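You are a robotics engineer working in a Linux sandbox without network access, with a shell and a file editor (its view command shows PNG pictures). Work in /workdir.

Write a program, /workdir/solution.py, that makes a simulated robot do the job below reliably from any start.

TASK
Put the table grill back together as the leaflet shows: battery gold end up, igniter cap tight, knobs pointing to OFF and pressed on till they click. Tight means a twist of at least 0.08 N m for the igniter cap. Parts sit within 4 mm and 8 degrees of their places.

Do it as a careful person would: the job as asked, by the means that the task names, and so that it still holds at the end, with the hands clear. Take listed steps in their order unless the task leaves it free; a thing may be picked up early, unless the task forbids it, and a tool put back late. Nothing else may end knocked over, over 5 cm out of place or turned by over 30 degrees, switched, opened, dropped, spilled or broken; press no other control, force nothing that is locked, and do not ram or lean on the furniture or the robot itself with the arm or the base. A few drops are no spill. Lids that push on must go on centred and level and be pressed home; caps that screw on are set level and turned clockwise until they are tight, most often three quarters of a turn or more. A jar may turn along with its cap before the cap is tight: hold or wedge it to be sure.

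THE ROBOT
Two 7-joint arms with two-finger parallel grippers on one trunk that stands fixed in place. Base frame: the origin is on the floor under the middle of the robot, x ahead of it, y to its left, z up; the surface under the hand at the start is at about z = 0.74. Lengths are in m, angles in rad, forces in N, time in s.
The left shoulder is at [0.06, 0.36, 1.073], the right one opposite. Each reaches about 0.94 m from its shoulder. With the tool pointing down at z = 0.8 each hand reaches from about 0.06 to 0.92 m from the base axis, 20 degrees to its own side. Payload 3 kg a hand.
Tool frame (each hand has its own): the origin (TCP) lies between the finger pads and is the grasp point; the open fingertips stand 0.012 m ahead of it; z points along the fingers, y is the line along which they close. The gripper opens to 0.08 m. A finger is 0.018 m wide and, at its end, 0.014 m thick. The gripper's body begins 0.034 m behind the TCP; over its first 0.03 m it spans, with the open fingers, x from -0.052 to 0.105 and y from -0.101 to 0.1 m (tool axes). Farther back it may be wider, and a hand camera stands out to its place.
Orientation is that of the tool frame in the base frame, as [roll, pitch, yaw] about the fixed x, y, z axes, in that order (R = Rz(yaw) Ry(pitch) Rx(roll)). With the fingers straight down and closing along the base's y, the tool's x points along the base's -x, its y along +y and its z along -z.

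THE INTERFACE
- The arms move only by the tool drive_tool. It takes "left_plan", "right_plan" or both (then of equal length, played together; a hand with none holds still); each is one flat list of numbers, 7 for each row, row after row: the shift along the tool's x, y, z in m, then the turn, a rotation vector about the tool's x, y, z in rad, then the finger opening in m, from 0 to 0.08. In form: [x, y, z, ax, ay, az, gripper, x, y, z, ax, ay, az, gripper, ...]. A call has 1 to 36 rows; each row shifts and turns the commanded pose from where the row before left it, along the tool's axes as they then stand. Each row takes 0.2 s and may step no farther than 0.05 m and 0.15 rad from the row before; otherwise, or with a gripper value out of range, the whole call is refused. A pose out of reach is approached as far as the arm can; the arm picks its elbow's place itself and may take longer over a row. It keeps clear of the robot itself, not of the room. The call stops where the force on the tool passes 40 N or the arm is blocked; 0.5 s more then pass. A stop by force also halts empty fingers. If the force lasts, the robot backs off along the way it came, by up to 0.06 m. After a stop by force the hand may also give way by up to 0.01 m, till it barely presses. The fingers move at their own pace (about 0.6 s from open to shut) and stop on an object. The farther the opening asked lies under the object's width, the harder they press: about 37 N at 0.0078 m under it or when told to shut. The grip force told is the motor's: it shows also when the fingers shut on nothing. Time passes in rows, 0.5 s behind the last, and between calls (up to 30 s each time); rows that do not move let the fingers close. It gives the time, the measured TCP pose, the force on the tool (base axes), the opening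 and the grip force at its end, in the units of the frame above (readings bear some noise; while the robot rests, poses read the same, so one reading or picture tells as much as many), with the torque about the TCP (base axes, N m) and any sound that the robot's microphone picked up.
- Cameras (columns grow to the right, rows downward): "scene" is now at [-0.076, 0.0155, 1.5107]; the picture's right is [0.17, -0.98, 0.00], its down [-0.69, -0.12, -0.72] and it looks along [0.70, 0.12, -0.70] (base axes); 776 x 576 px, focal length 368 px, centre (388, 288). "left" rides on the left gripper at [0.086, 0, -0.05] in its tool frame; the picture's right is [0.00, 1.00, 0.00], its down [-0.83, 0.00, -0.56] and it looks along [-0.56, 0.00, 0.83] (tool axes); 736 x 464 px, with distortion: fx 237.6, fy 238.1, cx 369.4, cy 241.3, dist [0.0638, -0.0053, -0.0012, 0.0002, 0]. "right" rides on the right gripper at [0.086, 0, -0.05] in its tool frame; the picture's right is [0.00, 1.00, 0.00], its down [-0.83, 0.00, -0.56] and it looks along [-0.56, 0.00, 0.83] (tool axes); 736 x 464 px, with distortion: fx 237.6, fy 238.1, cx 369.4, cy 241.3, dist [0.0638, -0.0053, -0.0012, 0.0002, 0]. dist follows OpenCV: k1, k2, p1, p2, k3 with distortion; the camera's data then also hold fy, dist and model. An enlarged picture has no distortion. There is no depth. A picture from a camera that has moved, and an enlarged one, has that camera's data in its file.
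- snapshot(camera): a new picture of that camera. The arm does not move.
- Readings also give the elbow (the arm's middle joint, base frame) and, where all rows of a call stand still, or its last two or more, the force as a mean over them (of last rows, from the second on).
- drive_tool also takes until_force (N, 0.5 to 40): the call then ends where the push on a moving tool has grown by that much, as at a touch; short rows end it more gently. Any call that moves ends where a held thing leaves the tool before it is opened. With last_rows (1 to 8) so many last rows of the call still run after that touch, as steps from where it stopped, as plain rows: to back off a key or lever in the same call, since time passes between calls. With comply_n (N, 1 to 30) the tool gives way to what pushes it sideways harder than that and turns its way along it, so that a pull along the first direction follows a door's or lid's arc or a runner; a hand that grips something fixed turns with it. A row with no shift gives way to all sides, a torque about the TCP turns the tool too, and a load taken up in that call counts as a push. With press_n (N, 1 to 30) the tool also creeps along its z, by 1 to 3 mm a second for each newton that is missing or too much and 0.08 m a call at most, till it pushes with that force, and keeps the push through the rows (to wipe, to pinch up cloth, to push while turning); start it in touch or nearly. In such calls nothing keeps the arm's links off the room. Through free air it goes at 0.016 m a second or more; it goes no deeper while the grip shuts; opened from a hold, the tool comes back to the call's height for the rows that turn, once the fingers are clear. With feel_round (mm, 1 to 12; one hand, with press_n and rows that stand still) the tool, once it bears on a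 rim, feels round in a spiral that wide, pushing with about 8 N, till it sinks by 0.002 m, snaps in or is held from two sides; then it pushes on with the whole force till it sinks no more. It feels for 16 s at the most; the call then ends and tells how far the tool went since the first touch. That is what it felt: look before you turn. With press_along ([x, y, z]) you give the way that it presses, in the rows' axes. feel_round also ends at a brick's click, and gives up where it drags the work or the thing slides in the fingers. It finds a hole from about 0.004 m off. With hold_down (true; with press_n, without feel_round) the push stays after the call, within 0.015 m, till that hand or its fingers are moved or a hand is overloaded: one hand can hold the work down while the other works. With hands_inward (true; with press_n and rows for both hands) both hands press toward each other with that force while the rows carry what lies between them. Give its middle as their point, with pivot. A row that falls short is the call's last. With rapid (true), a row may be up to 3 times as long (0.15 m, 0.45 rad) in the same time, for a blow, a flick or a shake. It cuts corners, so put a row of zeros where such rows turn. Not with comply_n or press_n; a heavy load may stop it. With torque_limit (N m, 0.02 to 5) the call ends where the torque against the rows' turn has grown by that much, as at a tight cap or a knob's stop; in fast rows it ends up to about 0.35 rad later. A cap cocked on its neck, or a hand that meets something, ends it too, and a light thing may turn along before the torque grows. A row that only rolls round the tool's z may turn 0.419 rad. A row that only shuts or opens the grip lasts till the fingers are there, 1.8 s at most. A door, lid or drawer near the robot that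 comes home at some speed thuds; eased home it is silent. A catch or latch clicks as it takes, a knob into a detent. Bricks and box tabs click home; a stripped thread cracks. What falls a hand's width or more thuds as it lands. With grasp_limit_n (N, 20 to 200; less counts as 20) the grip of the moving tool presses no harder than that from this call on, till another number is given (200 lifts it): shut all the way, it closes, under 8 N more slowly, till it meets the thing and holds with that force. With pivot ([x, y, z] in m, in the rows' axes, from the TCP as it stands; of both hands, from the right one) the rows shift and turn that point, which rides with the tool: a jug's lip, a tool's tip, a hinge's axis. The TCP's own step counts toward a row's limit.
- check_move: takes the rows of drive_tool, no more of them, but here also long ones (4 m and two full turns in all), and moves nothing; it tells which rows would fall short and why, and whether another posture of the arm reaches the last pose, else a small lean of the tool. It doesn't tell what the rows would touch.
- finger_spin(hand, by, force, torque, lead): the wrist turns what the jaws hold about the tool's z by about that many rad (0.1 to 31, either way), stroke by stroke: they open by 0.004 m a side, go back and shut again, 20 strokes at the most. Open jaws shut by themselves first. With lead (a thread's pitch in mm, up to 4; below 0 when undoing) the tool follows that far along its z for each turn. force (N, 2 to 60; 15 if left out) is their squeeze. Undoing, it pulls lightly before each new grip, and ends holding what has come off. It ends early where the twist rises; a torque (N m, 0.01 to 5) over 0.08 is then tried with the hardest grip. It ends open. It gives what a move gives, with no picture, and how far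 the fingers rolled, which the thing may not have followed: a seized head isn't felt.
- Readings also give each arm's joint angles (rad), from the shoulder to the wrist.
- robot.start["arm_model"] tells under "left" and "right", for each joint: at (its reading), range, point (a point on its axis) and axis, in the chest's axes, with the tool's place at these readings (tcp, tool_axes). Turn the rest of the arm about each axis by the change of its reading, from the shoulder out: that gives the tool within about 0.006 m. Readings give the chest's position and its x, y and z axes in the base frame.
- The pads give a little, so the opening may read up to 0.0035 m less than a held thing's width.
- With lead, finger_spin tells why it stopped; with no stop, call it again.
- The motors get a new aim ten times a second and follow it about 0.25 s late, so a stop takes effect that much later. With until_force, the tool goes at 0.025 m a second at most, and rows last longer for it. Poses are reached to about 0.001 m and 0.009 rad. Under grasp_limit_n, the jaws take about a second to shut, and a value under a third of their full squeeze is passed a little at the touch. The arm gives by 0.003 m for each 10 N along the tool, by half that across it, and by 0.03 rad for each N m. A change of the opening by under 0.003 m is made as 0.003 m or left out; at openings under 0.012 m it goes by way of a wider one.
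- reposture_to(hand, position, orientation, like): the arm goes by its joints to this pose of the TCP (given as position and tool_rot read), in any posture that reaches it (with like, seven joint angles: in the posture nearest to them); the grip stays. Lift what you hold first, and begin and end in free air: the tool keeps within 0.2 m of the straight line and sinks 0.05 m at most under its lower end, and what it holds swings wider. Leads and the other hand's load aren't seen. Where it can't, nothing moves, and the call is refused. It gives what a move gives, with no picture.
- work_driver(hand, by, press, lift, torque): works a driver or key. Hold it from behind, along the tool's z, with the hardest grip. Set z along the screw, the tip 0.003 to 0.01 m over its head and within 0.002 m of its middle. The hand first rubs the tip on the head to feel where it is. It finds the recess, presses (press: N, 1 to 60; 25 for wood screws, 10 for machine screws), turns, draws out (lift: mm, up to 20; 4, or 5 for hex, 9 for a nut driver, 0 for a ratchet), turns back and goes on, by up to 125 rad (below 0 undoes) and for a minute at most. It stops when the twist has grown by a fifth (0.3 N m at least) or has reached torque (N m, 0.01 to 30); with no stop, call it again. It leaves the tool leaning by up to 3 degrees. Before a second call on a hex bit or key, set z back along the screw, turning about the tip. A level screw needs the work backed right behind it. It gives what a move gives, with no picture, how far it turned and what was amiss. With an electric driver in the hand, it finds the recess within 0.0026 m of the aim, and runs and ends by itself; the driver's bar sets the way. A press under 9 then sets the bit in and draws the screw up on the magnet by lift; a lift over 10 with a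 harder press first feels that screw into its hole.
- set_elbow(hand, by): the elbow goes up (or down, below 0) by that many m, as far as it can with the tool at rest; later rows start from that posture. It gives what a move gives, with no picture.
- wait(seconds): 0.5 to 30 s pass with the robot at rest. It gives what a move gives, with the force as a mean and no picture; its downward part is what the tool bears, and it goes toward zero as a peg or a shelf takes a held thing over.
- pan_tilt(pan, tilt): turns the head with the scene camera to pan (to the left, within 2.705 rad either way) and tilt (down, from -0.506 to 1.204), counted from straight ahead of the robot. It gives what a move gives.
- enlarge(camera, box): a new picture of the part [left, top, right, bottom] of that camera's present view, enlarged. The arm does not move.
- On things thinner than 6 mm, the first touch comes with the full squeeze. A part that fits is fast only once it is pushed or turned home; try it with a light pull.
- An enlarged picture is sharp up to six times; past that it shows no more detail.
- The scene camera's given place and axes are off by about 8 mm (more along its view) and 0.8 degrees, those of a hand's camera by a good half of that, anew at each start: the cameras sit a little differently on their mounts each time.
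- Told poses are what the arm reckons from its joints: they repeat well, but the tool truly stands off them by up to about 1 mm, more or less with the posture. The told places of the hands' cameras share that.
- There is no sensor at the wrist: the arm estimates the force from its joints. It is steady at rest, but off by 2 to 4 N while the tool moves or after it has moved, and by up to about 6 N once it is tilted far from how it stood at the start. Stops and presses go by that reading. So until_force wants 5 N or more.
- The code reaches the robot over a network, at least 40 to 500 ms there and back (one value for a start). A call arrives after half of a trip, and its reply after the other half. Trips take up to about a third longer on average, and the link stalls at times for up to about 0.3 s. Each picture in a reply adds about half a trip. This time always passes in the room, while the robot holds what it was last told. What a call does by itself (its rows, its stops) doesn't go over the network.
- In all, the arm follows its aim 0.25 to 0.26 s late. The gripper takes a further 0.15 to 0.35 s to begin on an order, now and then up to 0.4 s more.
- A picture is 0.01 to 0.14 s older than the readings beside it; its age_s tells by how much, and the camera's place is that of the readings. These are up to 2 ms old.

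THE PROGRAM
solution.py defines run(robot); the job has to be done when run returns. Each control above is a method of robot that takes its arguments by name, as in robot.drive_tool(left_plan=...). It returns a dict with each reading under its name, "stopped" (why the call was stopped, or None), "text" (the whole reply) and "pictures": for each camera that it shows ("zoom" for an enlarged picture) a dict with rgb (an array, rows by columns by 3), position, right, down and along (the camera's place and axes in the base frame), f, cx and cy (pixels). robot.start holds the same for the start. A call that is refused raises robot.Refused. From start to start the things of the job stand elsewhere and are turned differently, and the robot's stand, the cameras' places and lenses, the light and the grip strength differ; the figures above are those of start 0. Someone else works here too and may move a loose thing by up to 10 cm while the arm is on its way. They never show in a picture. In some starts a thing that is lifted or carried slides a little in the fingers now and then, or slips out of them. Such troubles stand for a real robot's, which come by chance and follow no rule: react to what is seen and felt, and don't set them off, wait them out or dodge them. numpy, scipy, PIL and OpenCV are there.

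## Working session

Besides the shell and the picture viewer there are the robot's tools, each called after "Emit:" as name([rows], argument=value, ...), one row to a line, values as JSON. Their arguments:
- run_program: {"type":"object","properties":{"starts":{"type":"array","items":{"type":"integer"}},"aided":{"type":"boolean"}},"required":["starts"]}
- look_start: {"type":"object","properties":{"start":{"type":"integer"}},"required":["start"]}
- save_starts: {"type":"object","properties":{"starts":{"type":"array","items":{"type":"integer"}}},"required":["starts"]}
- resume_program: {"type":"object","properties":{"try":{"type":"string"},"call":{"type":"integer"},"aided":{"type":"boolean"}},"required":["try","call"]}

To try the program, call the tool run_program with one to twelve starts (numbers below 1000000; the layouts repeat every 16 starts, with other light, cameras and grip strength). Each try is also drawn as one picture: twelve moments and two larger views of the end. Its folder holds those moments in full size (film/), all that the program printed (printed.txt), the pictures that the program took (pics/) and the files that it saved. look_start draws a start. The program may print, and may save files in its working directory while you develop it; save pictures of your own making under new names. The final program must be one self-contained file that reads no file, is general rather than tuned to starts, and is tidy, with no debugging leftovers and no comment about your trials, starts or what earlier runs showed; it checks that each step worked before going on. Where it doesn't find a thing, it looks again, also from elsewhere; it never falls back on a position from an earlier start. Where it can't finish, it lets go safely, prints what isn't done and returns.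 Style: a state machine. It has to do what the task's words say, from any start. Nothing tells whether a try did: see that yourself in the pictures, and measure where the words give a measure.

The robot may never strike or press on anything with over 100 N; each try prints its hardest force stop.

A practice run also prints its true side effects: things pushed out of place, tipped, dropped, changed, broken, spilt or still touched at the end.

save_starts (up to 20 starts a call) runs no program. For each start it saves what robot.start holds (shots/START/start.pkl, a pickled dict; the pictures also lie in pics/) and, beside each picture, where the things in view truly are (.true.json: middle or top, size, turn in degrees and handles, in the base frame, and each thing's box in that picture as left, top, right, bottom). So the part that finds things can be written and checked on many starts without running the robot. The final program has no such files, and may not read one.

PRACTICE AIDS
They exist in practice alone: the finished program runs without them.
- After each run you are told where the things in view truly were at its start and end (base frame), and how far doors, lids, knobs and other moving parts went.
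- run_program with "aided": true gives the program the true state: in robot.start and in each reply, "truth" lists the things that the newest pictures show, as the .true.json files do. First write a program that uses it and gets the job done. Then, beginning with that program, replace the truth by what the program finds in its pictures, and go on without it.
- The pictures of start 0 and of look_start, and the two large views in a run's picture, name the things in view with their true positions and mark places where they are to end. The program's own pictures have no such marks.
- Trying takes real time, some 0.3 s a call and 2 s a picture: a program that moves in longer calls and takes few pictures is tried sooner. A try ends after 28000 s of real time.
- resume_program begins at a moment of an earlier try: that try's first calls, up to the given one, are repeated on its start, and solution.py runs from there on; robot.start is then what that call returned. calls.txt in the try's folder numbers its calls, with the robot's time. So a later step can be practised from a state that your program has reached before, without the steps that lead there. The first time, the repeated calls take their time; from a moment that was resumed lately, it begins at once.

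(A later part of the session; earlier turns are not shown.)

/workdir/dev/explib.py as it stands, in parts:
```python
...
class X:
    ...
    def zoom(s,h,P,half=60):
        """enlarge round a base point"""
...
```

View /workdir/pics/t.png

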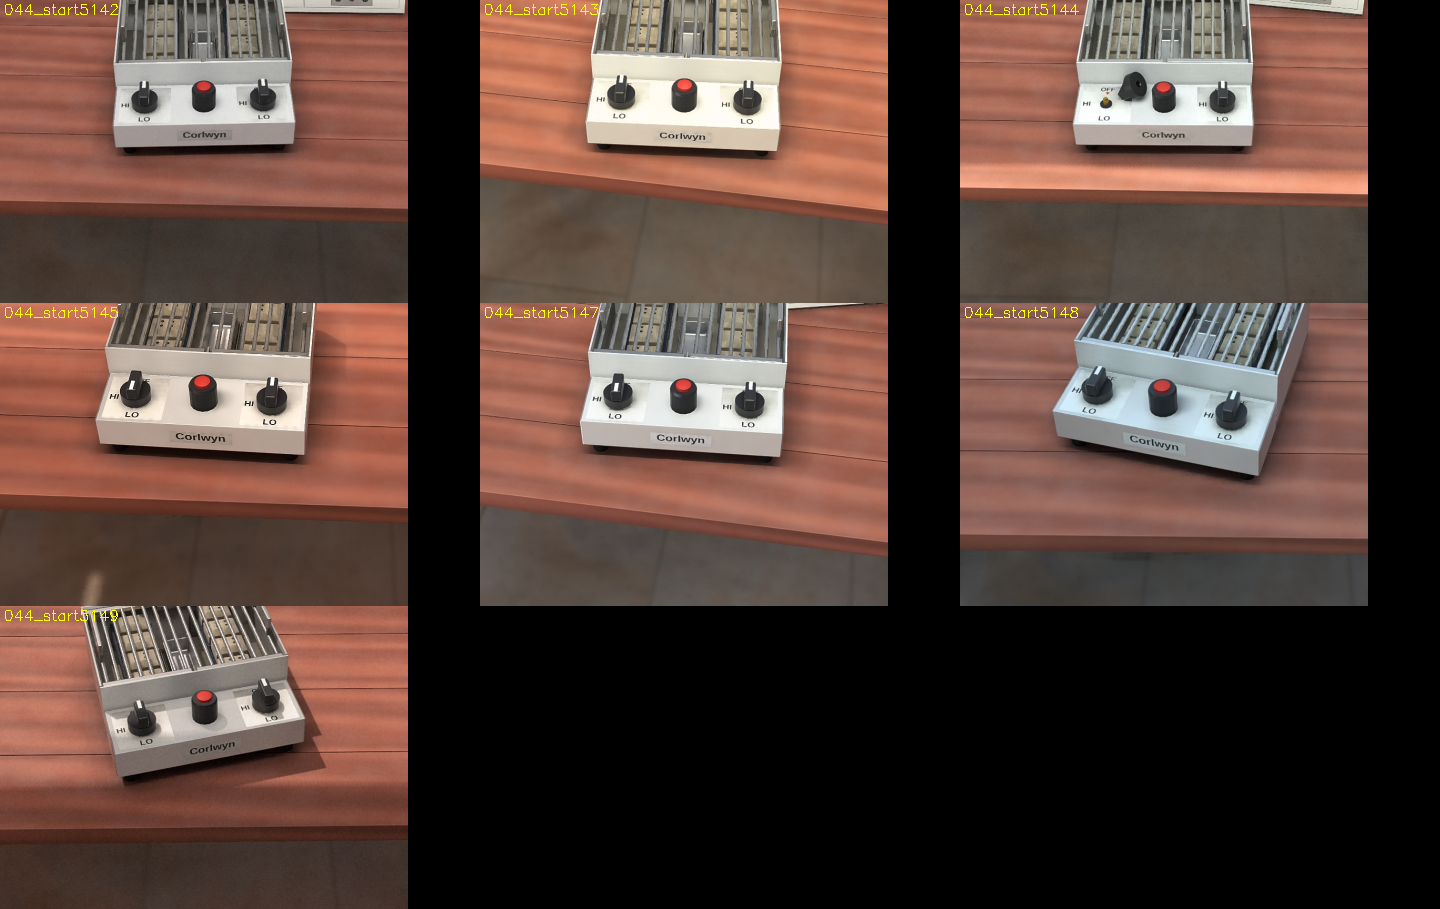

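```bash
cd /workdir && for s in 044_start5145 044_start5147 043_start5146 044_start5143; do echo == $s; awk '/CHAOS dropped knob/{f=1} f' runs/$s/log.txt | grep -E "MOVE|TROUBLE|RUMMAGE|CHAOS|knob s=|heard|HOME" | sed 's/[a-z]* joints allow.*\]//'| cut -c1-200 | head -24; done; python3 - <<'EOF'
import cv2,glob,numpy as np
o=[]
for d in ('044_start5145','044_start5147','043_start5146'):
    f=sorted(glob.glob(f'runs/{d}/pics/*zoom.png'),key=lambda f:int(f.split('/')[-1].split('_')[0]))[-1]; im=cv2.imread(f); h,w=im.shape[:2]; o.append(cv2.resize(im[int(.15*h):int(.5*h),int(.2*w):int(.8*w)],(900,390),interpolation=cv2.INTER_CUBIC))
cv2.imwrite('pics/t.png',np.vstack(o))
EOF
```

```text
== 044_start5145
  CHAOS dropped knob 11 17
  TROUBLE the knob has not arrived
  RUMMAGE ['colour [0.614, 0.153, 0.812] [0.6 0.5 0.8]', 'rummage knob -x w=1.04 s0.83 b0.03 p0.00 v2.9 l0.43 [0.627, 0.155, 0.816] tilt 12'] cpu 67
  MOVE knob -x r w31 l11 r2 x-0 (0.622,0.158 h135 c2.6)->(0.714,-0.018 h122 c0.5) up0 RELAY cpu 3
  MOVE knob -x r w34 l20 r0 x-8 (0.713,-0.022 h36 c0.7)->(0.731,-0.059 h-45 c0.0) up0 RELAY cpu 3
  MOVE knob -x r w34 l10 r0 x-5 (0.730,-0.063 h136 c0.1)->(0.708,-0.068 h-60 c0.5) up0 TURN cpu 2
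   fit258 pic176 knob s=0.65 mm [ 5.5 -7.7  0.7] deg [0.  0.  5.1]
   fit259 pic176 knob s=0.91 mm [ 5.4 -7.7  0.9] deg [ 0.   0.  12.1]
  MOVE knob l w11 l5 r0 x0 (0.711,-0.072 h-48 c0.2)->(0.615,0.272 h-177 c0.1) up0  cpu 0
   fit260 pic177 knob s=0.90 mm [ 0.3 -0.3 -1.1] deg [0.  0.  0.2]
   fit261 pic178 knob s=0.85 mm [-0.   0.1 -0.3] deg [-0.4  0.4 -0.3]
   fit264 pic180 knob s=0.86 mm [-0.3  0.  -0.6] deg [ 0.2  0.1 -0. ]
  HOME ['aside 0.4 proud 0.6 turned 0.2'] drift [-0.5 -0.7  0.4]
== 044_start5147
  CHAOS dropped knob 10 12
  TROUBLE the knob has not arrived
  RUMMAGE ['colour [0.67, 0.053, 0.812] [0.9 0.9 0.9]', 'rummage knob +y w=1.22 s0.91 b0.00 p0.00 v3.0 l0.61 [0.663, 0.053, 0.816] tilt 3'] cpu 78
  MOVE knob +y r w40 l26 r-1 x-7 (0.657,0.045 h60 c1.0)->(0.731,-0.080 h67 c0.4) up0 RELAY cpu 2
  MOVE knob r w11 l-0 r0 x0 (0.677,-0.286 h134 c0.1)->(0.665,0.015 h-179 c0.1) up0  cpu 0
   fit324 pic243 knob s=0.91 mm [ 1.2 -0.4 -0.2] deg [0.  0.  0.5]
   fit325 pic244 knob s=0.97 mm [-0.3  0.2  0.6] deg [-0.1 -0.7  0.3]
  c861 t2345 r 10 {'press_n': 30} z=86.8 w=11.3 F [-11.8  -6.9  29.3] e1.20 j3=0.7   | heard: snap | stops so far: 1, the hardest at 40 N
   fit328 pic246 knob s=0.86 mm [-0.5 -0.  -0.6] deg [0.4 0.1 0.3]
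  HOME ['aside 0.6 proud 0.7 turned 0.5'] drift [-0.6 -0.4 -0.2]
  MOVE knob +y r w34 l25 r0 x0 (0.739,-0.072 h86 c0.1)->(0.736,-0.191 h135 c0.0) up0 RELAY cpu 1
  MOVE knob +y r w34 l30 r0 x4 (0.734,-0.189 h-45 c0.1)->(0.753,-0.220 h-75 c0.3) up0 TURN cpu 1
   fit335 pic252 knob s=0.91 mm [ 2.7 -8.2  0.9] deg [ 0.   0.  -1.5]
  MOVE knob r w11 l-10 r0 x-1 (0.754,-0.219 h13 c0.0)->(0.663,0.167 h-179 c0.3) up0  cpu 0
   fit336 pic253 knob s=0.88 mm [ 0.3 -0.3  0.4] deg [0.  0.  0.3]
   fit337 pic254 knob s=0.88 mm [-0.1  0.3 -0.6] deg [0.2 0.  0.3]
   fit339 pic256 knob s=0.88 mm [-0.1 -0.4 -0.2] deg [-0.3 -0.6 -0. ]
   fit342 pic258 knob s=0.78 mm [-0.8 -0.3 -0.1] deg [ 0.3  0.1 -0.2]
   fit343 pic258 knob s=0.80 mm [-0.8 -0.3 -0.1] deg [ 0.4  0.2 -0.2]
   fit344 pic258 knob s=0.80 mm [-0.8 -0.3 -0.1] deg [ 0.4  0.2 -0.2]
  HOME ['aside 0.8 proud 0.2 turned 0.4'] drift [-0.6 -0.4  0. ]
== 043_start5146
  CHAOS dropped knob 15 17
  TROUBLE the knob has not arrived
  MOVE knob +y l w36 l-5 r22 x0 (0.637,0.325 h-90 c0.4)->(0.723,0.392 h-85 c0.3) up0 RELAY cpu 3
  TROUBLE the knob is no longer where it was
  MOVE knob -y l w33 l51 r6 x-10 (0.637,0.332 h-90 c0.1)->(0.691,0.408 h-103 c0.2) up0 RELAY cpu 3
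  TROUBLE the knob is not where it was let go
  MOVE knob +y l w34 l24 r-35 x-1 (0.690,0.391 h-105 c0.1)->(0.713,0.434 h-68 c0.1) up0 RELAY cpu 2
  MOVE knob +y l w34 l-25 r0 x0 (0.705,0.434 h54 c0.3)->(0.719,0.463 h-45 c0.0) up0 RELAY cpu 1
  TROUBLE the knob is no longer where it was
  MOVE knob +y l w34 l-20 r0 x0 (0.704,0.431 h22 c0.2)->(0.719,0.463 h-45 c0.0) up0 RELAY cpu 2
  TROUBLE the knob is no longer where it was
  MOVE knob -y l w34 l-5 r0 x2 (0.712,0.440 h-117 c0.1)->(0.718,0.424 h-45 c0.0) up0 RELAY cpu 1
  MOVE knob -y l w34 l-20 r0 x0 (0.706,0.430 h-119 c0.4)->(0.704,0.463 h-45 c0.0) up0 RELAY cpu 1
  TROUBLE the knob is not where it was let go
  MOVE knob +y l w34 l-50 r0 x5 (0.680,0.491 h-28 c0.9)->(0.687,0.494 h75 c0.1) up0 TURN cpu 1
   fit307 pic247 knob s=0.35 mm [ 3.3 -7.   0. ] deg [0.  0.  0.2]
   fit308 pic247 knob s=0.97 mm [ -1.6 -16.   -0.7] deg [0.  0.  8.3]
  MOVE knob l w11 l-0 r0 x0 (0.687,0.487 h-7 c0.0)->(0.651,0.264 h-179 c0.1) up0  cpu 0
   fit309 pic248 knob s=0.98 mm [-0.3 -1.  -0.2] deg [0. 0. 1.]
   fit310 pic249 knob s=0.93 mm [-1.3 -0.2 -0.4] deg [-0.1  0.   0.3]
  c866 t2228 l 10 {'press_n': 30} z=86.8 w=11.3 F [-12.7   5.3  29.7] e1.27 j3=0.8   | heard: snap
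   fit313 pic251 knob s=0.93 mm [-0.6 -0.2 -0.4] deg [-0.   0.1  0.2]
  HOME ['aside 0.6 proud 0.4 turned 0.3'] drift [-1.1 -0.4 -0.9]
== 044_start5143
  CHAOS dropped knob 12 13
  TROUBLE the knob has not arrived
  RUMMAGE ['rummage knob w=1.13 s0.85 b0.01 p0.00 v3.0 l0.55 [0.629, -0.001, 0.816] tilt 1'] cpu 2
  MOVE knob r w11 l-5 r0 x0 (0.629,-0.001 h5 c0.1)->(0.629,-0.001 h4 c0.1) up0  cpu 0
   fit279 pic188 knob s=0.92 mm [ 0.3 -0.  -0.6] deg [-0.2  0.2 -0.3]
   fit280 pic189 knob s=0.92 mm [0.7 0.2 0.1] deg [-0.3  0.7 -1.1]
  c743 t1764 r 10 {'press_n': 30} z=86.6 w=11.5 F [-13.   -8.9  31.4] e1.24 j3=0.4   | heard: snap
   fit283 pic191 knob s=0.91 mm [ 0.4 -0.  -0.3] deg [ 0.2 -0.2 -0.4]
  HOME ['aside 0.3 proud 0.4 turned 0.6'] drift [-0.  -0.   0.1]
  MOVE knob r w11 l-0 r0 x0 (0.667,-0.293 h133 c0.1)->(0.619,0.150 h-176 c0.1) up0  cpu 0
   fit284 pic192 knob s=0.97 mm [ 0.  -0.8 -0.8] deg [0.  0.  0.2]
   fit285 pic193 knob s=0.97 mm [-0.9  0.1 -0.2] deg [-0.3  0.7 -0.5]
  c764 t1803 r 10 {'press_n': 30} z=86.2 w=11.5 F [-10.1 -11.4  30.7] e1.15 j3=0.8   | heard: snap
   fit288 pic195 knob s=0.94 mm [-0.4 -0.4 -0.4] deg [ 0.1  0.1 -0.3]
  HOME ['aside 0.5 proud 0.4 turned 0.3'] drift [0.3 0.2 0.3]
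```

View /workdir/pics/t.png

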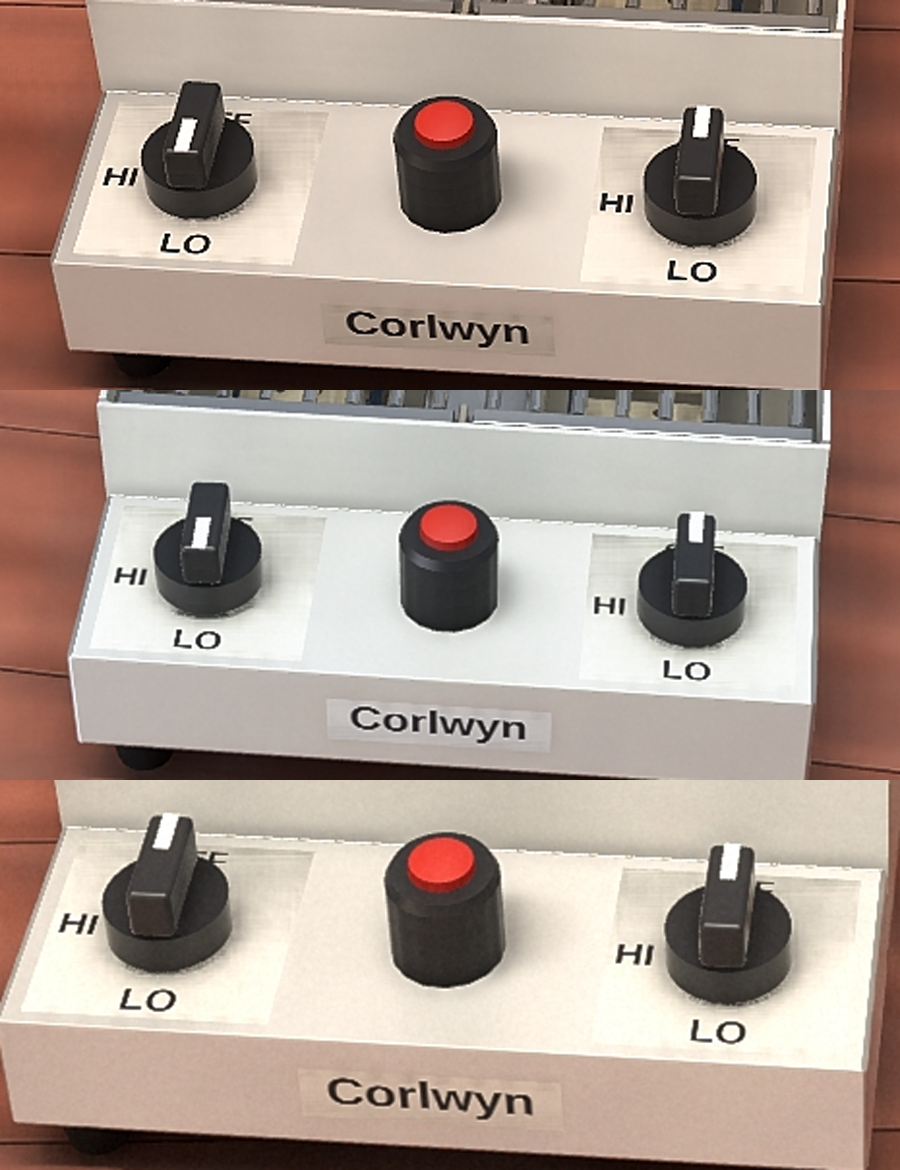

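```bash
cd /workdir; wc -l src/*.py; cat src/60_job.py
```

```text
   237 src/10_geometry.py
   104 src/20_shapes.py
   166 src/25_kinds.py
   231 src/30_vision.py
   200 src/35_finder.py
   494 src/40_planner.py
    92 src/45_rummage.py
   160 src/50_robot.py
   647 src/60_job.py
  2331 total


# ---------------------------------------------------------------- what is known of the table

WORKTOP = [[x, y, z] for x, z in ((0.5, TABLE_Z), (1.15, 1.05)) for y in (-0.6, 0.85)]
UNITS = np.array([0.5 * MM] * 3 + [0.002] * 3)


class Bench:
    """The grill, its seats, and all things as they were last seen."""

    def __init__(self):
        self.grill, self.seats = Thing(GRILL, np.eye(4)), leaflet_seats()
        self.things, self.outline = [self.grill], None
        self.lost = []  # things that were not where they should have been

    def fitted(self):
        return [self.grill] + [seat.thing for seat in self.seats if seat.thing]

    def loose(self):
        return [thing for thing in self.things if thing not in self.fitted()]

    def over_grill(self, things, margin=0.0):
        return [thing for thing in things
                if not on_table(thing) and np.abs((inv(self.grill.pose) @ thing.pose)[:2, 3]).max() < 0.125 + margin]

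    def strays(self):
        """Loose parts that lie in or on the grill."""
        return self.over_grill(self.loose())

    def missing(self):
        kinds = [GRILL, LEAFLET, HOLDER] + [seat.kind for seat in self.seats]
        for thing in self.things:
            kinds.remove(thing.kind.part)
        return kinds

    def goal(self, seat, near=None):
        """A seat's pose; of those that are as good, the one nearest to a given pose."""
        base = seat.within.thing if seat.within else self.grill
        pose = (base.pose if base else self.goal(seat.within)) @ seat.pose
        return pose if near is None else min(seat.kind.likes(pose), key=lambda like: apart(like, near)[1])

    def out_of_reach(self):
        """By how much the farthest empty seat lies too far from both shoulders."""
        return max(min(math.dist(self.goal(seat)[:2, 3], shoulder(hand)[:2]) for hand in SIDES)
                   for seat in self.seats if not seat.thing) - FARTHEST

    def stack(self):
        """Raises the parts that were taken to lie on the table, but must lie on another part."""
        for bed, thing in itertools.permutations(self.loose(), 2):
            if not propped(thing) and bears(bed, thing):
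                thing.pose = shifted(thing.pose, z=BEDS[bed.kind])

    def forget(self, thing):
        self.things, self.lost = without(self.things, thing), [thing] + self.lost

    def losses_at(self, thing):
        """How often a part has been lost at the very place where it has now been seen again."""
        return sum(old.kind is thing.kind and apart(old.pose, thing.pose)[0] < 5 * MM for old in self.lost)

    def hard_to_see(self, thing):
        return bool(thing.kind.then or self.losses_at(thing)) or not on_table(thing)

    def sought(self):
        """The last two lost parts that are like missing ones."""
        return [thing for thing in self.lost if thing.kind.part in self.missing()][:2]

    def fallen_in(self):
        """Those of them that were lost over the grill."""
        return self.over_grill(self.sought(), 0.03)

    def last_places(self):
        return [thing.pose[:2, 3] for thing in self.sought()]

    def haunts(self):
        """Where to look for the missing parts: where they were lost, then all over the table."""
        last = self.last_places()
        grid = [place for place in itertools.product((0.6, 0.77, 0.94), np.arange(-0.7, 1, 0.18))
                if within(self.outline, place) > -0.02 and math.dist(place, self.grill.pose[:2, 3]) > 0.08]
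        return last + sorted(grid, key=lambda place: math.dist(place, last[0]) if last else 0)

    def candidates(self, kind):
        """Groups of loose things of which one has to be moved next, the most pressing group first."""
        parts = [thing for thing in self.loose() if thing.kind.part is kind]
        tumbled_ones = [[thing] for lying in TUMBLED for thing in parts if thing.kind is lying]
        return list(filter(None, [self.strays()[:1]] if self.strays() else
                           [[thing for thing in parts if thing.kind is kind], *tumbled_ones]))

    def match(self, views, thing, spans, slack=np.zeros(6), pivot=None, guess=None):
        guess = thing.pose if guess is None else guess
        return fit(views, thing.kind.shape, guess, spans, slack, bodies(without(self.things, thing)), pivot)

    def follow(self, view, thing, shift, turn, least=0.6, anchor=False):
        """Finds a thing that can only have slid and turned on what it rests on. Returns whether it was found.

        An anchor tells where the hand truly is: a part tells its height, the grill all of its place.
        """
        turn *= thing.kind.turns <= 4
        askew = 0.1 * (thing in self.loose() and (propped(thing) or overlies(thing, self.loose())))
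        pose, support = self.match([view], thing, [shift, shift, 0.012 if askew else 0.003 * anchor, 0, 0, turn],
                                   [0, 0, MM + 0.05 * askew, askew, askew, 0])
        if support < least or hole_vote(view, thing.kind, pose, bodies(without(self.things, thing))) < -0.6:
            return False
        error = (thing.pose - pose)[:3, 3] * (1 if anchor and thing is self.grill else np.array([0, 0, not askew]))
        if anchor:
            view.hand.correct(view, error)
        change = shifted(pose, *error) @ inv(thing.pose)
        for rider in self.fitted() if thing is self.grill else [thing]:
            rider.pose = change @ rider.pose
        return True

    def refresh(self, view, things):
        """Corrects the poses of those of the things that a close view shows."""
        for thing in things:
            if thing.kind is not LEAFLET and view.inside(view.project(corners_of(thing))).all():
                self.follow(view, thing, 0.009, 0.08)

    def anchor(self, view):
        """Finds the grill in a hand's view. Returns whether it is still about where it was."""
        return any(self.follow(view, self.grill, shift, 3 * shift, least, anchor=True)
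                   for shift, least in ((0.004, 0.62), (0.012, 0.5)))

    def locate(self, views, thing, near):
        """Finds a part that lies in the grill near a pose, perhaps askew. Returns the share of its edges found."""
        turns, slack = thing.kind.turns <= 4, [0, 0, 0, 0.04, 0.04, 0]
        fits = [self.match(views, thing, [0.004, 0.004, MM, 0, 0, 0.1 * turns], np.multiply(slack, 0.3), guess=near)]
        for shift, tilt, turn in ((0.008, 0, 0.15), (0.012, 0.3, 0.3)):
            if likeliest(fits)[1] < 0.85:
                fits.append(self.match(views, thing, [shift] * 3 + [tilt, tilt, turn * turns], slack, guess=near))
        thing.pose, support = likeliest(fits)
        return support

    def is_home(self, thing, seat):
        goal, shape = self.goal(seat, thing.pose), thing.kind.shape
        aside = np.linalg.norm((apply(thing.pose, shape.middle) - apply(goal, shape.middle))[:2])
        proud = np.abs(corners_of(thing) - apply(goal, shape.corners))[:, 2].max()
        turned = apart(thing.pose, goal)[1] if thing.kind.turns <= 4 else tilt_of(thing.pose)
        LOG.append(f"aside {aside / MM:.1f} proud {proud / MM:.1f} turned {turned / DEG:.1f}")  #DEV
        return aside < 3.2 * MM and proud < 2.5 * MM and turned < 6 * DEG


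def align_mount(hand, grill, pads, sightings):
    """Finds the camera's mount and the grill's pose that explain how the pads and the grill were seen."""
    def poses(values):
        return nudge(values[:6]), grill.pose @ frame(values[6:9], values[9])

    def misses(values):
        (mount, pose), lift = poses(values), frame([0, 0, 0.07])
        return np.concatenate([twist_of(inv(pose @ lift) @ told @ mount @ seen @ lift) / UNITS
                               for told, seen in sightings] + [(pads[0] @ mount @ pads[1])[:3, 3] / (0.2 * MM)])

    guess = np.r_[twist_of(hand.camera.mount), np.zeros(4)]
    hand.camera.mount, grill.pose = poses(least_squares(misses, guess, loss="soft_l1").x)


# ---------------------------------------------------------------- the job

CAP_TORQUE = 0.2  # N m; tight is 0.08


class Assembly:
    """A state machine: each state does one step, checks it, and returns the next state or raises Trouble."""

    def __init__(self, robot):
        self.link, self.bench = Link(robot), Bench()
        self.scene = Camera(self.link, "scene")
        self.hands = {name: Hand(self.link, name) for name in SIDES}
        self.uncalibrated = [*self.hands.values(), self.scene]
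        self.hand = self.hands["left"]  # the one at work
        self.move = self.thing = self.seat = None
        self.held = None  # the pose of the part in the tool's axes
        self.views = []  # of the part since it was let go
        self.unreviewed = []  # seats filled in the present step of the leaflet
        self.haunts, self.searches = [], []  # where a search has still to look, and its last two views
        self.stale = False  # whether the table has to be surveyed again
        self.patience, self.moves_left, self.bumps = 25, 90, 0
        self.deadline = time.process_time() + 1800

    def run(self):
        state = self.find_grill
        while state:
            try:
                state = state()
            except (Trouble, ValueError, cv2.error) as trouble:
                print(f"{state.__name__}: {trouble}")
                self.patience -= 1
                state = None if state == self.finish else self.recover if self.patience > -4 else self.finish
        undone = [seat.kind.name for seat in self.bench.seats if not seat.thing]
        print(f"Not fitted: {', '.join(undone)}." if undone else "The grill is put together.")

    # ---- states that find the things

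    def find_grill(self):
        self.park(*self.hands.values())
        found = spot(self.chart_table(), [GRILL], [], (0.02, 0.015, 0.02))
        if not found:
            raise Trouble("the grill is not in sight")
        self.bench.grill.pose = found[0].pose
        return self.calibrate_hand

    def calibrate_hand(self):
        """Finds how a hand's camera is mounted, from its pads and from several views of the grill."""
        hand, grill, pads, sightings = self.uncalibrated[0], self.bench.grill, None, []
        if hand is self.scene:
            return self.calibrate_scene
        side, place = SIDES[hand.name], grill.pose[:3, 3] + [-0.07, 0, 0.18]
        line = (place - shoulder(hand.name)) * [1, 1, 0]
        place -= unit(line) * max(np.linalg.norm(line) - 0.76, 0)
        for heading, lean in ((0.7, 0), (-0.2, 0.35), (-1.3, 0)):
            self.go(hand, tool_pose(place, side * heading, lean=lean), 0.02)
            if not pads:
                shape, tool = hand.body
                view = hand.look(apply(tool, shape.points), 0.02)
                seen, support = fit([view], shape, tool, [0.018] * 3 + [0] * 3, [0] * 3 + [0.015] * 3, pivot=tool)
                if support < 0.6:
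                    continue
                pads = inv(tool) @ view.told, inv(view.pose) @ seen
                hand.camera.mount = inv(pads[1] @ pads[0])
            view, seen = hand.look(corners_of(grill), 0.02), grill.pose
            for reach in (0.012 if sightings else 0.05, 0.004):
                seen, support = fit([view], GRILL_SHAPE, seen, [reach, reach, 0.008, 0, 0, 0.06],
                                    [0, 0, 0, 0.03, 0.03, 0])
            if support > 0.6:
                sightings.append((view.told, inv(view.pose) @ seen))
                align_mount(hand, grill, pads, sightings)
        if len(sightings) < 2:
            raise Trouble(f"the {hand.name} camera does not show the fingers and the grill")
        self.uncalibrated.remove(hand)
        return self.calibrate_hand

    def calibrate_scene(self):
        self.park(*self.hands.values())
        view = self.scene.look(corners_of(self.bench.grill), 0.04)
        seen, support = fit([view], GRILL_SHAPE, self.bench.grill.pose, [0.045, 0.045, 0.04, 0, 0, 0.05],
                            [0, 0, 0, 0.02, 0.02, 0])
        if support < 0.65:
            raise Trouble("the scene camera does not show the grill where the hands saw it")
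        self.scene.mount = inv(view.told) @ self.bench.grill.pose @ inv(seen) @ view.pose
        self.uncalibrated.remove(self.scene)
        return self.survey

    def survey(self):
        """Finds all things on the table anew, with the arms out of the way."""
        bench, self.stale = self.bench, False
        self.park(*self.hands.values())
        if not bench.follow(self.scene.look(corners_of(bench.grill), 0.1), bench.grill, 0.11, 0.3):
            raise Trouble("the grill is not in sight")
        bench.things = bench.fitted() + [thing for thing in bench.loose() if thing.kind.then or propped(thing)]
        bench.things += spot(self.chart_table(), [LEAFLET], bench.things, (0.02, 0.02, 0))
        low, high = bench.outline[:, 1].min() + 0.2, bench.outline[:, 1].max() - 0.2
        for y in np.linspace(low, high, math.ceil((high - low) / 0.28) + 1):
            view = self.scene.look([[0.5, y, TABLE_Z], [1.02, y, TABLE_Z + 0.04],
                                    [0.75, y - 0.24, TABLE_Z], [0.75, y + 0.24, TABLE_Z]])
            bench.things += spot(Chart(view, bench.outline), bench.missing(), bench.things)
        self.haunts = bench.haunts()
        return self.look_round if bench.sought() and not bench.fallen_in() else self.search

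    def look_round(self):
        """Looks from three sides where a part was lost: it may lie on other things, in the grill, or even in a seat."""
        bench, views = self.bench, []
        lost = (bench.fallen_in() or bench.sought())[0]
        point = np.array([*lost.pose[:2, 3], TABLE_Z + 0.08])
        while len(views) < 3 and self.look_down_on(point, views):
            views.append(self.hand.look([point], 0.15))
            bench.anchor(views[-1])
        seats = [seat for seat in bench.seats if not seat.thing and seat.kind is lost.kind.part]
        thing = views and rummage(views, bench.outline, lost, bench.things, map(bench.goal, seats))
        if thing and bench.losses_at(thing) < 3:
            bench.things.append(thing)
            for seat in seats:
                if seat.kind is thing.kind not in (CAP, KNOB) and bench.is_home(thing, seat):
                    self.thing, self.seat, self.views = thing, seat, []
                    return self.change_view
        return self.search

    def search(self):
        """Looks from close by for parts that are still missing, whichever way up they lie."""
        bench, wanted = self.bench, [kind for kind in self.bench.missing() if kind.grips]
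        if self.stale and not self.haunts:
            return self.survey
        if not wanted or not self.haunts:
            self.patience -= 4 * bool(wanted)
            bench.stack()
< truncated lines 295-363 >
...ve.pick = Stand(cost[0], thing.pose, rise[0])
        if np.isinf(move.pick.cost):
            return self.choose
        return self.grasp if move.grip.width else self.slide

    def slide(self):
        """Draws the part along the table under the shut fingertips."""
        hand, thing, move = self.hand, self.thing, self.move
        tool = thing.pose @ move.grip.pose
        hand.sink(tool, 0.025 if thing.kind is CUP else 3 * MM, -2 * MM)
        if hand.pose[2, 3] > tool[2, 3] + 0.025:
            raise Trouble(f"something is in the way over the {thing.kind.name}")
        hand.press(8)
        start, way = hand.pose, (move.place.pose - thing.pose)[:2, 3]
        for share in np.linspace(0, 1, 2 + int(np.linalg.norm(way) / 0.06))[1:]:
            if (sunk := (start - hand.pose)[2, 3]) < 0.012:  # else the fingertips have slipped off
                hand.move(shifted(start, *share * way, -sunk), step=0.008, **hand.pressing(8))
        thing.pose = shifted(thing.pose, *(hand.pose - start)[:2, 3])
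        hand.lift(0.065)
        return self.check_spot

    def grasp(self):
        hand, thing, grip = self.hand, self.thing, self.move.grip
        tool = shifted(thing.pose @ grip.pose, z=self.move.pick.rise)
        if not hand.sink(tool, 0.02, 0):
            raise Trouble(f"something is in the way beside the {thing.kind.name}")
        hand.set_jaws(0, grasp_limit_n=20 if thing.kind.part is CUP else 200)
        least = 0 if self.move.makeshift else grip.width - 4.5 * MM
        if not hand.holds or not least < hand.width < grip.width + 2.5 * MM:
            hand.set_jaws(grip.opening)
            self.bench.forget(thing)
            raise Trouble(f"the {thing.kind.name} is not between the fingers")
        self.held = inv(tool) @ thing.pose
        if not hand.lift(0.04, 0.01):
            raise Trouble(f"the {thing.kind.name} has not come along")
        return self.carry

    def carry(self):
        """Takes the part over its place and looks how it sits in the fingers."""
        bench, hand, thing, place = self.bench, self.hand, self.thing, self.move.place
        relief, tool = Relief(without(bench.things, thing)), place.pose @ inv(self.held)
        rise = max(relief.hand_rise(hand.name, tool[None], hand.width)[0, 3] + 0.005, thing.kind.entry + 0.025,
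                   relief.rise(thing.kind.shape.surface(6 * MM), place.pose[None])[0, 3] + 0.012)
        if place.seat:
            rise = max(rise, OVER_GRILL - place.pose[2, 3])
        if not hand.travel(shifted(tool, z=rise), relief, load=(thing.kind.shape, self.held)) or not hand.holds:
            raise Trouble(f"the {thing.kind.name} has not arrived")
        thing.pose = hand.pose @ self.held
        if self.move.makeshift:
            return self.lay_down
        view, fits = hand.look(corners_of(thing), 0.03), []
        for slid, shift, turn in ((0, 0.008, 0.15), (0, 0.018, 0.6), (-0.03, 0.015, 0.1), (0.03, 0.015, 0.1)):
            if not fits or likeliest(fits)[1] < 0.8:
                fits.append(bench.match([view], thing, [shift, 0, shift, 0.03, turn, 0], [0, MM, 0, 0, 0, 0.02],
                                        hand.pose, thing.pose @ frame([slid, 0, 0])))
        pose, support = likeliest(fits)
        if support > (0.6 if thing.kind is GRATE else 0.68):
            thing.pose, self.held = pose, inv(hand.pose) @ pose
            return self.aim if place.seat else self.rake if place.raked else self.lay_down
        if place.seat or place.raked:
            raise Trouble(f"the {thing.kind.name} has slipped in the fingers")
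        return self.lay_down

    def rake(self):
        """Dips the grate in behind a part that the fingers cannot get at, draws it out, and takes the grate back."""
        hand, stroke = self.hand, self.move.place
        self.move, self.stale = replace(self.move, place=self.move.pick), True
        if not hand.sink(stroke.pose @ inv(self.held), 0.02, 0):
            raise Trouble(f"something is in the way behind the {stroke.raked.kind.name}")
        start = hand.pose
        hand.move(shifted(start, *stroke.pull), step=5 * MM, until_force=10)
        stroke.raked.pose = shifted(stroke.raked.pose, *(hand.pose - start)[:2, 3])
        hand.move(shifted(hand.pose, *-6 * MM * unit(stroke.pull)))
        return self.carry

    def lay_down(self):
        """Lays the part on the table, from where it will be taken another way."""
        hand, thing, move = self.hand, self.thing, self.move
        tool = move.place.pose @ inv(self.held)
        hand.sink(tool, 0.02, 0.5 * MM)
        if hand.holds and hand.pose[2, 3] > tool[2, 3] + 11 * MM and self.bumped():
            raise Trouble(f"something is in the way under the {thing.kind.name}")
        self.let_go(move.grip.opening)
        if move.place.turned:
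            thing.kind, thing.pose = move.place.turned.kind, move.place.turned.pose
        return self.check_spot

    def aim(self):
        """Looks where exactly the seat is, and whether the hand has room there as it holds the part now."""
        bench, hand, thing, move, seat = self.bench, self.hand, self.thing, self.move, self.seat
        view = hand.look([move.place.pose[:3, 3]], 0.13)
        if not bench.anchor(view):
            raise Trouble("the grill is no longer where it was")
        if seat.within:
            bench.follow(view, seat.within.thing, 0.002, 0.01)
        goal, grip = bench.goal(seat, thing.pose), replace(move.grip, pose=inv(self.held))
        cost, rise = rate(Relief(without(bench.things, thing)), hand.name, grip, goal[None], release_opening(grip),
                          thing.kind.drop)
        distance, angle = apart(grip.pose, move.grip.pose)
        if np.isinf(cost[0]) and (distance > 3 * MM or angle > 0.04):
            raise Trouble(f"the {thing.kind.name} cannot be put in as it is held now")
        move.place = Stand(cost[0], goal, rise[0] if np.isfinite(cost[0]) else move.place.rise, seat)
        return {CAP: self.set_cap_on, KNOB: self.press_knob_on}.get(thing.kind, self.put_in)

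    def put_in(self):
        """Lowers the part until it is in its seat, or so deep in its guides that it will drop in."""
        hand, place, entry = self.hand, self.move.place, self.thing.kind.entry
        tool, rise = place.pose @ inv(self.held), place.rise + 0.5 * MM
        deep_enough = tool[2, 3] + max(rise + 2.5 * MM, entry - 18 * MM)
        hand.sink(tool, max(entry, rise) + 0.008, rise)
        if hand.holds and hand.pose[2, 3] > deep_enough:
            if self.bumps == 0 and self.bumped():
                return self.carry
            hand.press(8, feel_round=3)
        if hand.holds and hand.pose[2, 3] > deep_enough:
            if self.bumped():
                return self.carry
            if self.thing.kind is BATTERY:
                raise Trouble("the battery does not go in")
        self.let_go(release_opening(self.move.grip))
        return self.check_seat

    def press_knob_on(self):
        hand, tool = self.hand, self.move.place.pose @ inv(self.held)
        hand.sink(tool, 0.02, 0.012)
        if hand.pose[2, 3] > tool[2, 3] + 0.02:
            raise Trouble("something is in the way over the stem")
        clicked = hand.press(8)
        if not clicked and hand.pose[2, 3] > tool[2, 3] + 5 * MM:
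            clicked = hand.press(12, feel_round=3)
        clicked = clicked or hand.press(18) or hand.press(30)
        if clicked or not hand.move(shifted(hand.pose, z=0.04), step=0.003, until_force=8):
            self.let_go(release_opening(self.move.grip))
            return self.check_seat
        if self.bumped():
            return self.carry
        raise Trouble("the knob does not click")

    def set_cap_on(self):
        hand, tool = self.hand, self.move.place.pose @ inv(self.held)
        hand.sink(tool, 0.028, 0.013)
        hand.press(6)
        if not hand.holds:
            raise Trouble("the cap has slipped out of the fingers")
        if hand.pose[2, 3] > tool[2, 3] + 9 * MM:
            if self.bumped():
                return self.carry
            raise Trouble("the cap does not go onto its neck")
        hand.set_jaws(release_opening(self.move.grip))
        self.held, self.thing.pose, self.views = None, self.move.place.pose, []
        return self.screw_cap_down

    def screw_cap_down(self):
        """Turns the cap in strokes that keep the fingers off the firebox, until it resists twice running."""
        hand, stalls = self.hand, 0
        start = tool_pose(self.thing.pose[:3, 3] + [0, 0, 0.028], yaw_of(self.bench.grill.pose) + 0.7)
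        for _ in range(30):
            hand.move(start)
            reply = self.link.call("finger_spin", hand=hand.name, by=1.6, force=30, torque=CAP_TORQUE, lead=2)
            stalls = stalls + 1 if "twist" in (reply["stopped"] or "") else 0
            if stalls == 2:
                hand.move(start)
                hand.lift(0.06)
                return self.check_seat
        raise Trouble("the cap does not get tight")

    # ---- states that check

    def check_spot(self):
        """Looks how the part has come to lie on the table."""
        bench, thing = self.bench, self.thing
        view = self.hand.look(corners_of(thing), 0.04)
        if not bench.follow(view, thing, 0.008, 0.1, 0.8) and not bench.follow(view, thing, 0.025, 0.9):
            bench.forget(thing)
            raise Trouble(f"the {thing.kind.name} is not where it was let go")
        return self.choose

    def check_seat(self):
        """Looks how the part lies in its seat; in doubt, from more sides. Only then does it count as fitted."""
        bench, thing, seat = self.bench, self.thing, self.seat
        goal = bench.goal(seat, thing.pose)
        view = self.hand.look(apply(goal, thing.kind.shape.corners), 0.06)
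        bench.anchor(view)
        self.views.append(view)
        support = bench.locate(self.views, thing, goal)
        support *= any(marks_show(view, thing, bodies(without(bench.things, thing))) for view in self.views)
        faint = thing.kind in (CUP, BURNER, GRATE) and len(self.views) > 1  # steel on steel
        if bench.is_home(thing, seat) and support > (0.45 if faint else 0.7 - 0.03 * len(self.views)):
            seat.thing = thing
            if thing.kind is not KNOB:  # a knob that has clicked stays on
                self.unreviewed.append(seat)
            return self.choose
        if len(self.views) < 3:
            return self.change_view
        if support < (0.45 if faint else 0.6):
            bench.forget(thing)
            raise Trouble(f"the {thing.kind.name} is not where it was let go")
        print(f"The {thing.kind.name} is not in its seat yet.")
        self.patience -= 2
        return self.choose

    def change_view(self):
        self.look_down_on(apply(self.thing.pose, self.thing.kind.shape.middle), self.views)
        return self.check_seat

    def review(self):
        """Before the next step of the leaflet, looks whether the parts of this one have stayed in their seats."""
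        bench, seats, self.unreviewed = self.bench, self.unreviewed[:-1], []
        if seats:
            points = np.vstack([corners_of(seat.thing) for seat in seats])
            self.look_down_on(points.mean(0))
            view = self.hand.look(points, 0.06)
            bench.anchor(view)
        while seats:
            seat = seats.pop()
            thing, seat.thing = seat.thing, None
            if bench.locate([view], thing, thing.pose) < 0.5 or not bench.is_home(thing, seat):
                self.thing, self.seat, self.views, self.unreviewed = thing, seat, [view], seats
                return self.change_view
            seat.thing = thing
        return self.choose

    # ---- states that get out of trouble, and the end

    def recover(self):
        """Has a part that is still held laid down on the table; then everything is looked at again."""
        bench, hand, thing, move = self.bench, self.hand, self.thing, self.move
        self.link.call("wait", seconds=1)
        self.stale = True
        if move:
            move.grip.cost += 0.3  # so that the next attempt differs
        if self.held is not None and hand.holds:
            hand.lift(0.06)
            hold = {(hand.name, move.grip): move.pick} if thing.kind is not BATTERY else None
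            relay = relay_move(Relief(without(bench.things, thing)), bench.outline, thing, hold, hold,
                               [] if move.place.seat else [move.place.pose])[0]
            self.move = relay or replace(move, place=move.pick)
            return self.carry
        if self.held is not None:
            thing.pose, self.held, self.views = hand.pose @ self.held, None, []
            if thing.kind is BATTERY and move.place.seat and np.abs((thing.pose - move.place.pose)[:2, 3]).max() < 0.01:
                return self.change_view  # it may have dropped into its socket
            bench.forget(thing)
        self.haunts = bench.last_places()[:1]
        if self.patience <= 0:
            return self.finish
        return self.find_grill if self.uncalibrated else self.look_round if bench.fallen_in() else self.search

    def finish(self):
        """Sets down what is still held, on whatever is under it, and takes the hands away."""
        hand = self.hand
        if hand.holds:
            hand.move(shifted(hand.pose, z=TABLE_Z - hand.pose[2, 3]), step=2 * MM, until_force=8)
            hand.set_jaws(hand.width + 0.012)
            hand.lift(0.065)
        self.park(*self.hands.values())

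    # ---- helpers

    def chart_table(self):
        view = self.scene.look(WORKTOP)
        if (outline := table_outline(view)) is None:
            raise Trouble("the table is not in sight")
        self.bench.outline = outline
        return Chart(view, outline, 1)

    def bumped(self):
        """Counts a touch that came too early. Returns whether to try once more."""
        self.bumps += 1
        return self.bumps < 3

    def let_go(self, opening):
        self.hand.set_jaws(opening)
        self.held, self.thing.pose, self.views = None, self.move.place.pose, []
        self.hand.lift(0.065)

    def look_down_on(self, point, earlier=()):
        """Brings a hand's camera over a point, on another side than in the earlier views. Returns whether it can."""
        found = vantage(Relief(self.bench.things), point, [view.pose[:3, 3] for view in earlier], self.hand.name)
        if found:
            self.hand = self.hands[found[0]]
            self.go(self.hand, found[1])
        return bool(found)

    def go(self, hand, target, opening=None):
        self.park(*(other for other in self.hands.values() if other is not hand or hand.twist > 1.3))
        if not hand.travel(target, Relief(self.bench.things), opening):
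            raise Trouble(f"the {hand.name} hand has not got where it should")

    def park(self, *hands):
        for hand in hands:
            hand.park(Relief(self.bench.things))


def run(robot):
    Assembly(robot).run()
```

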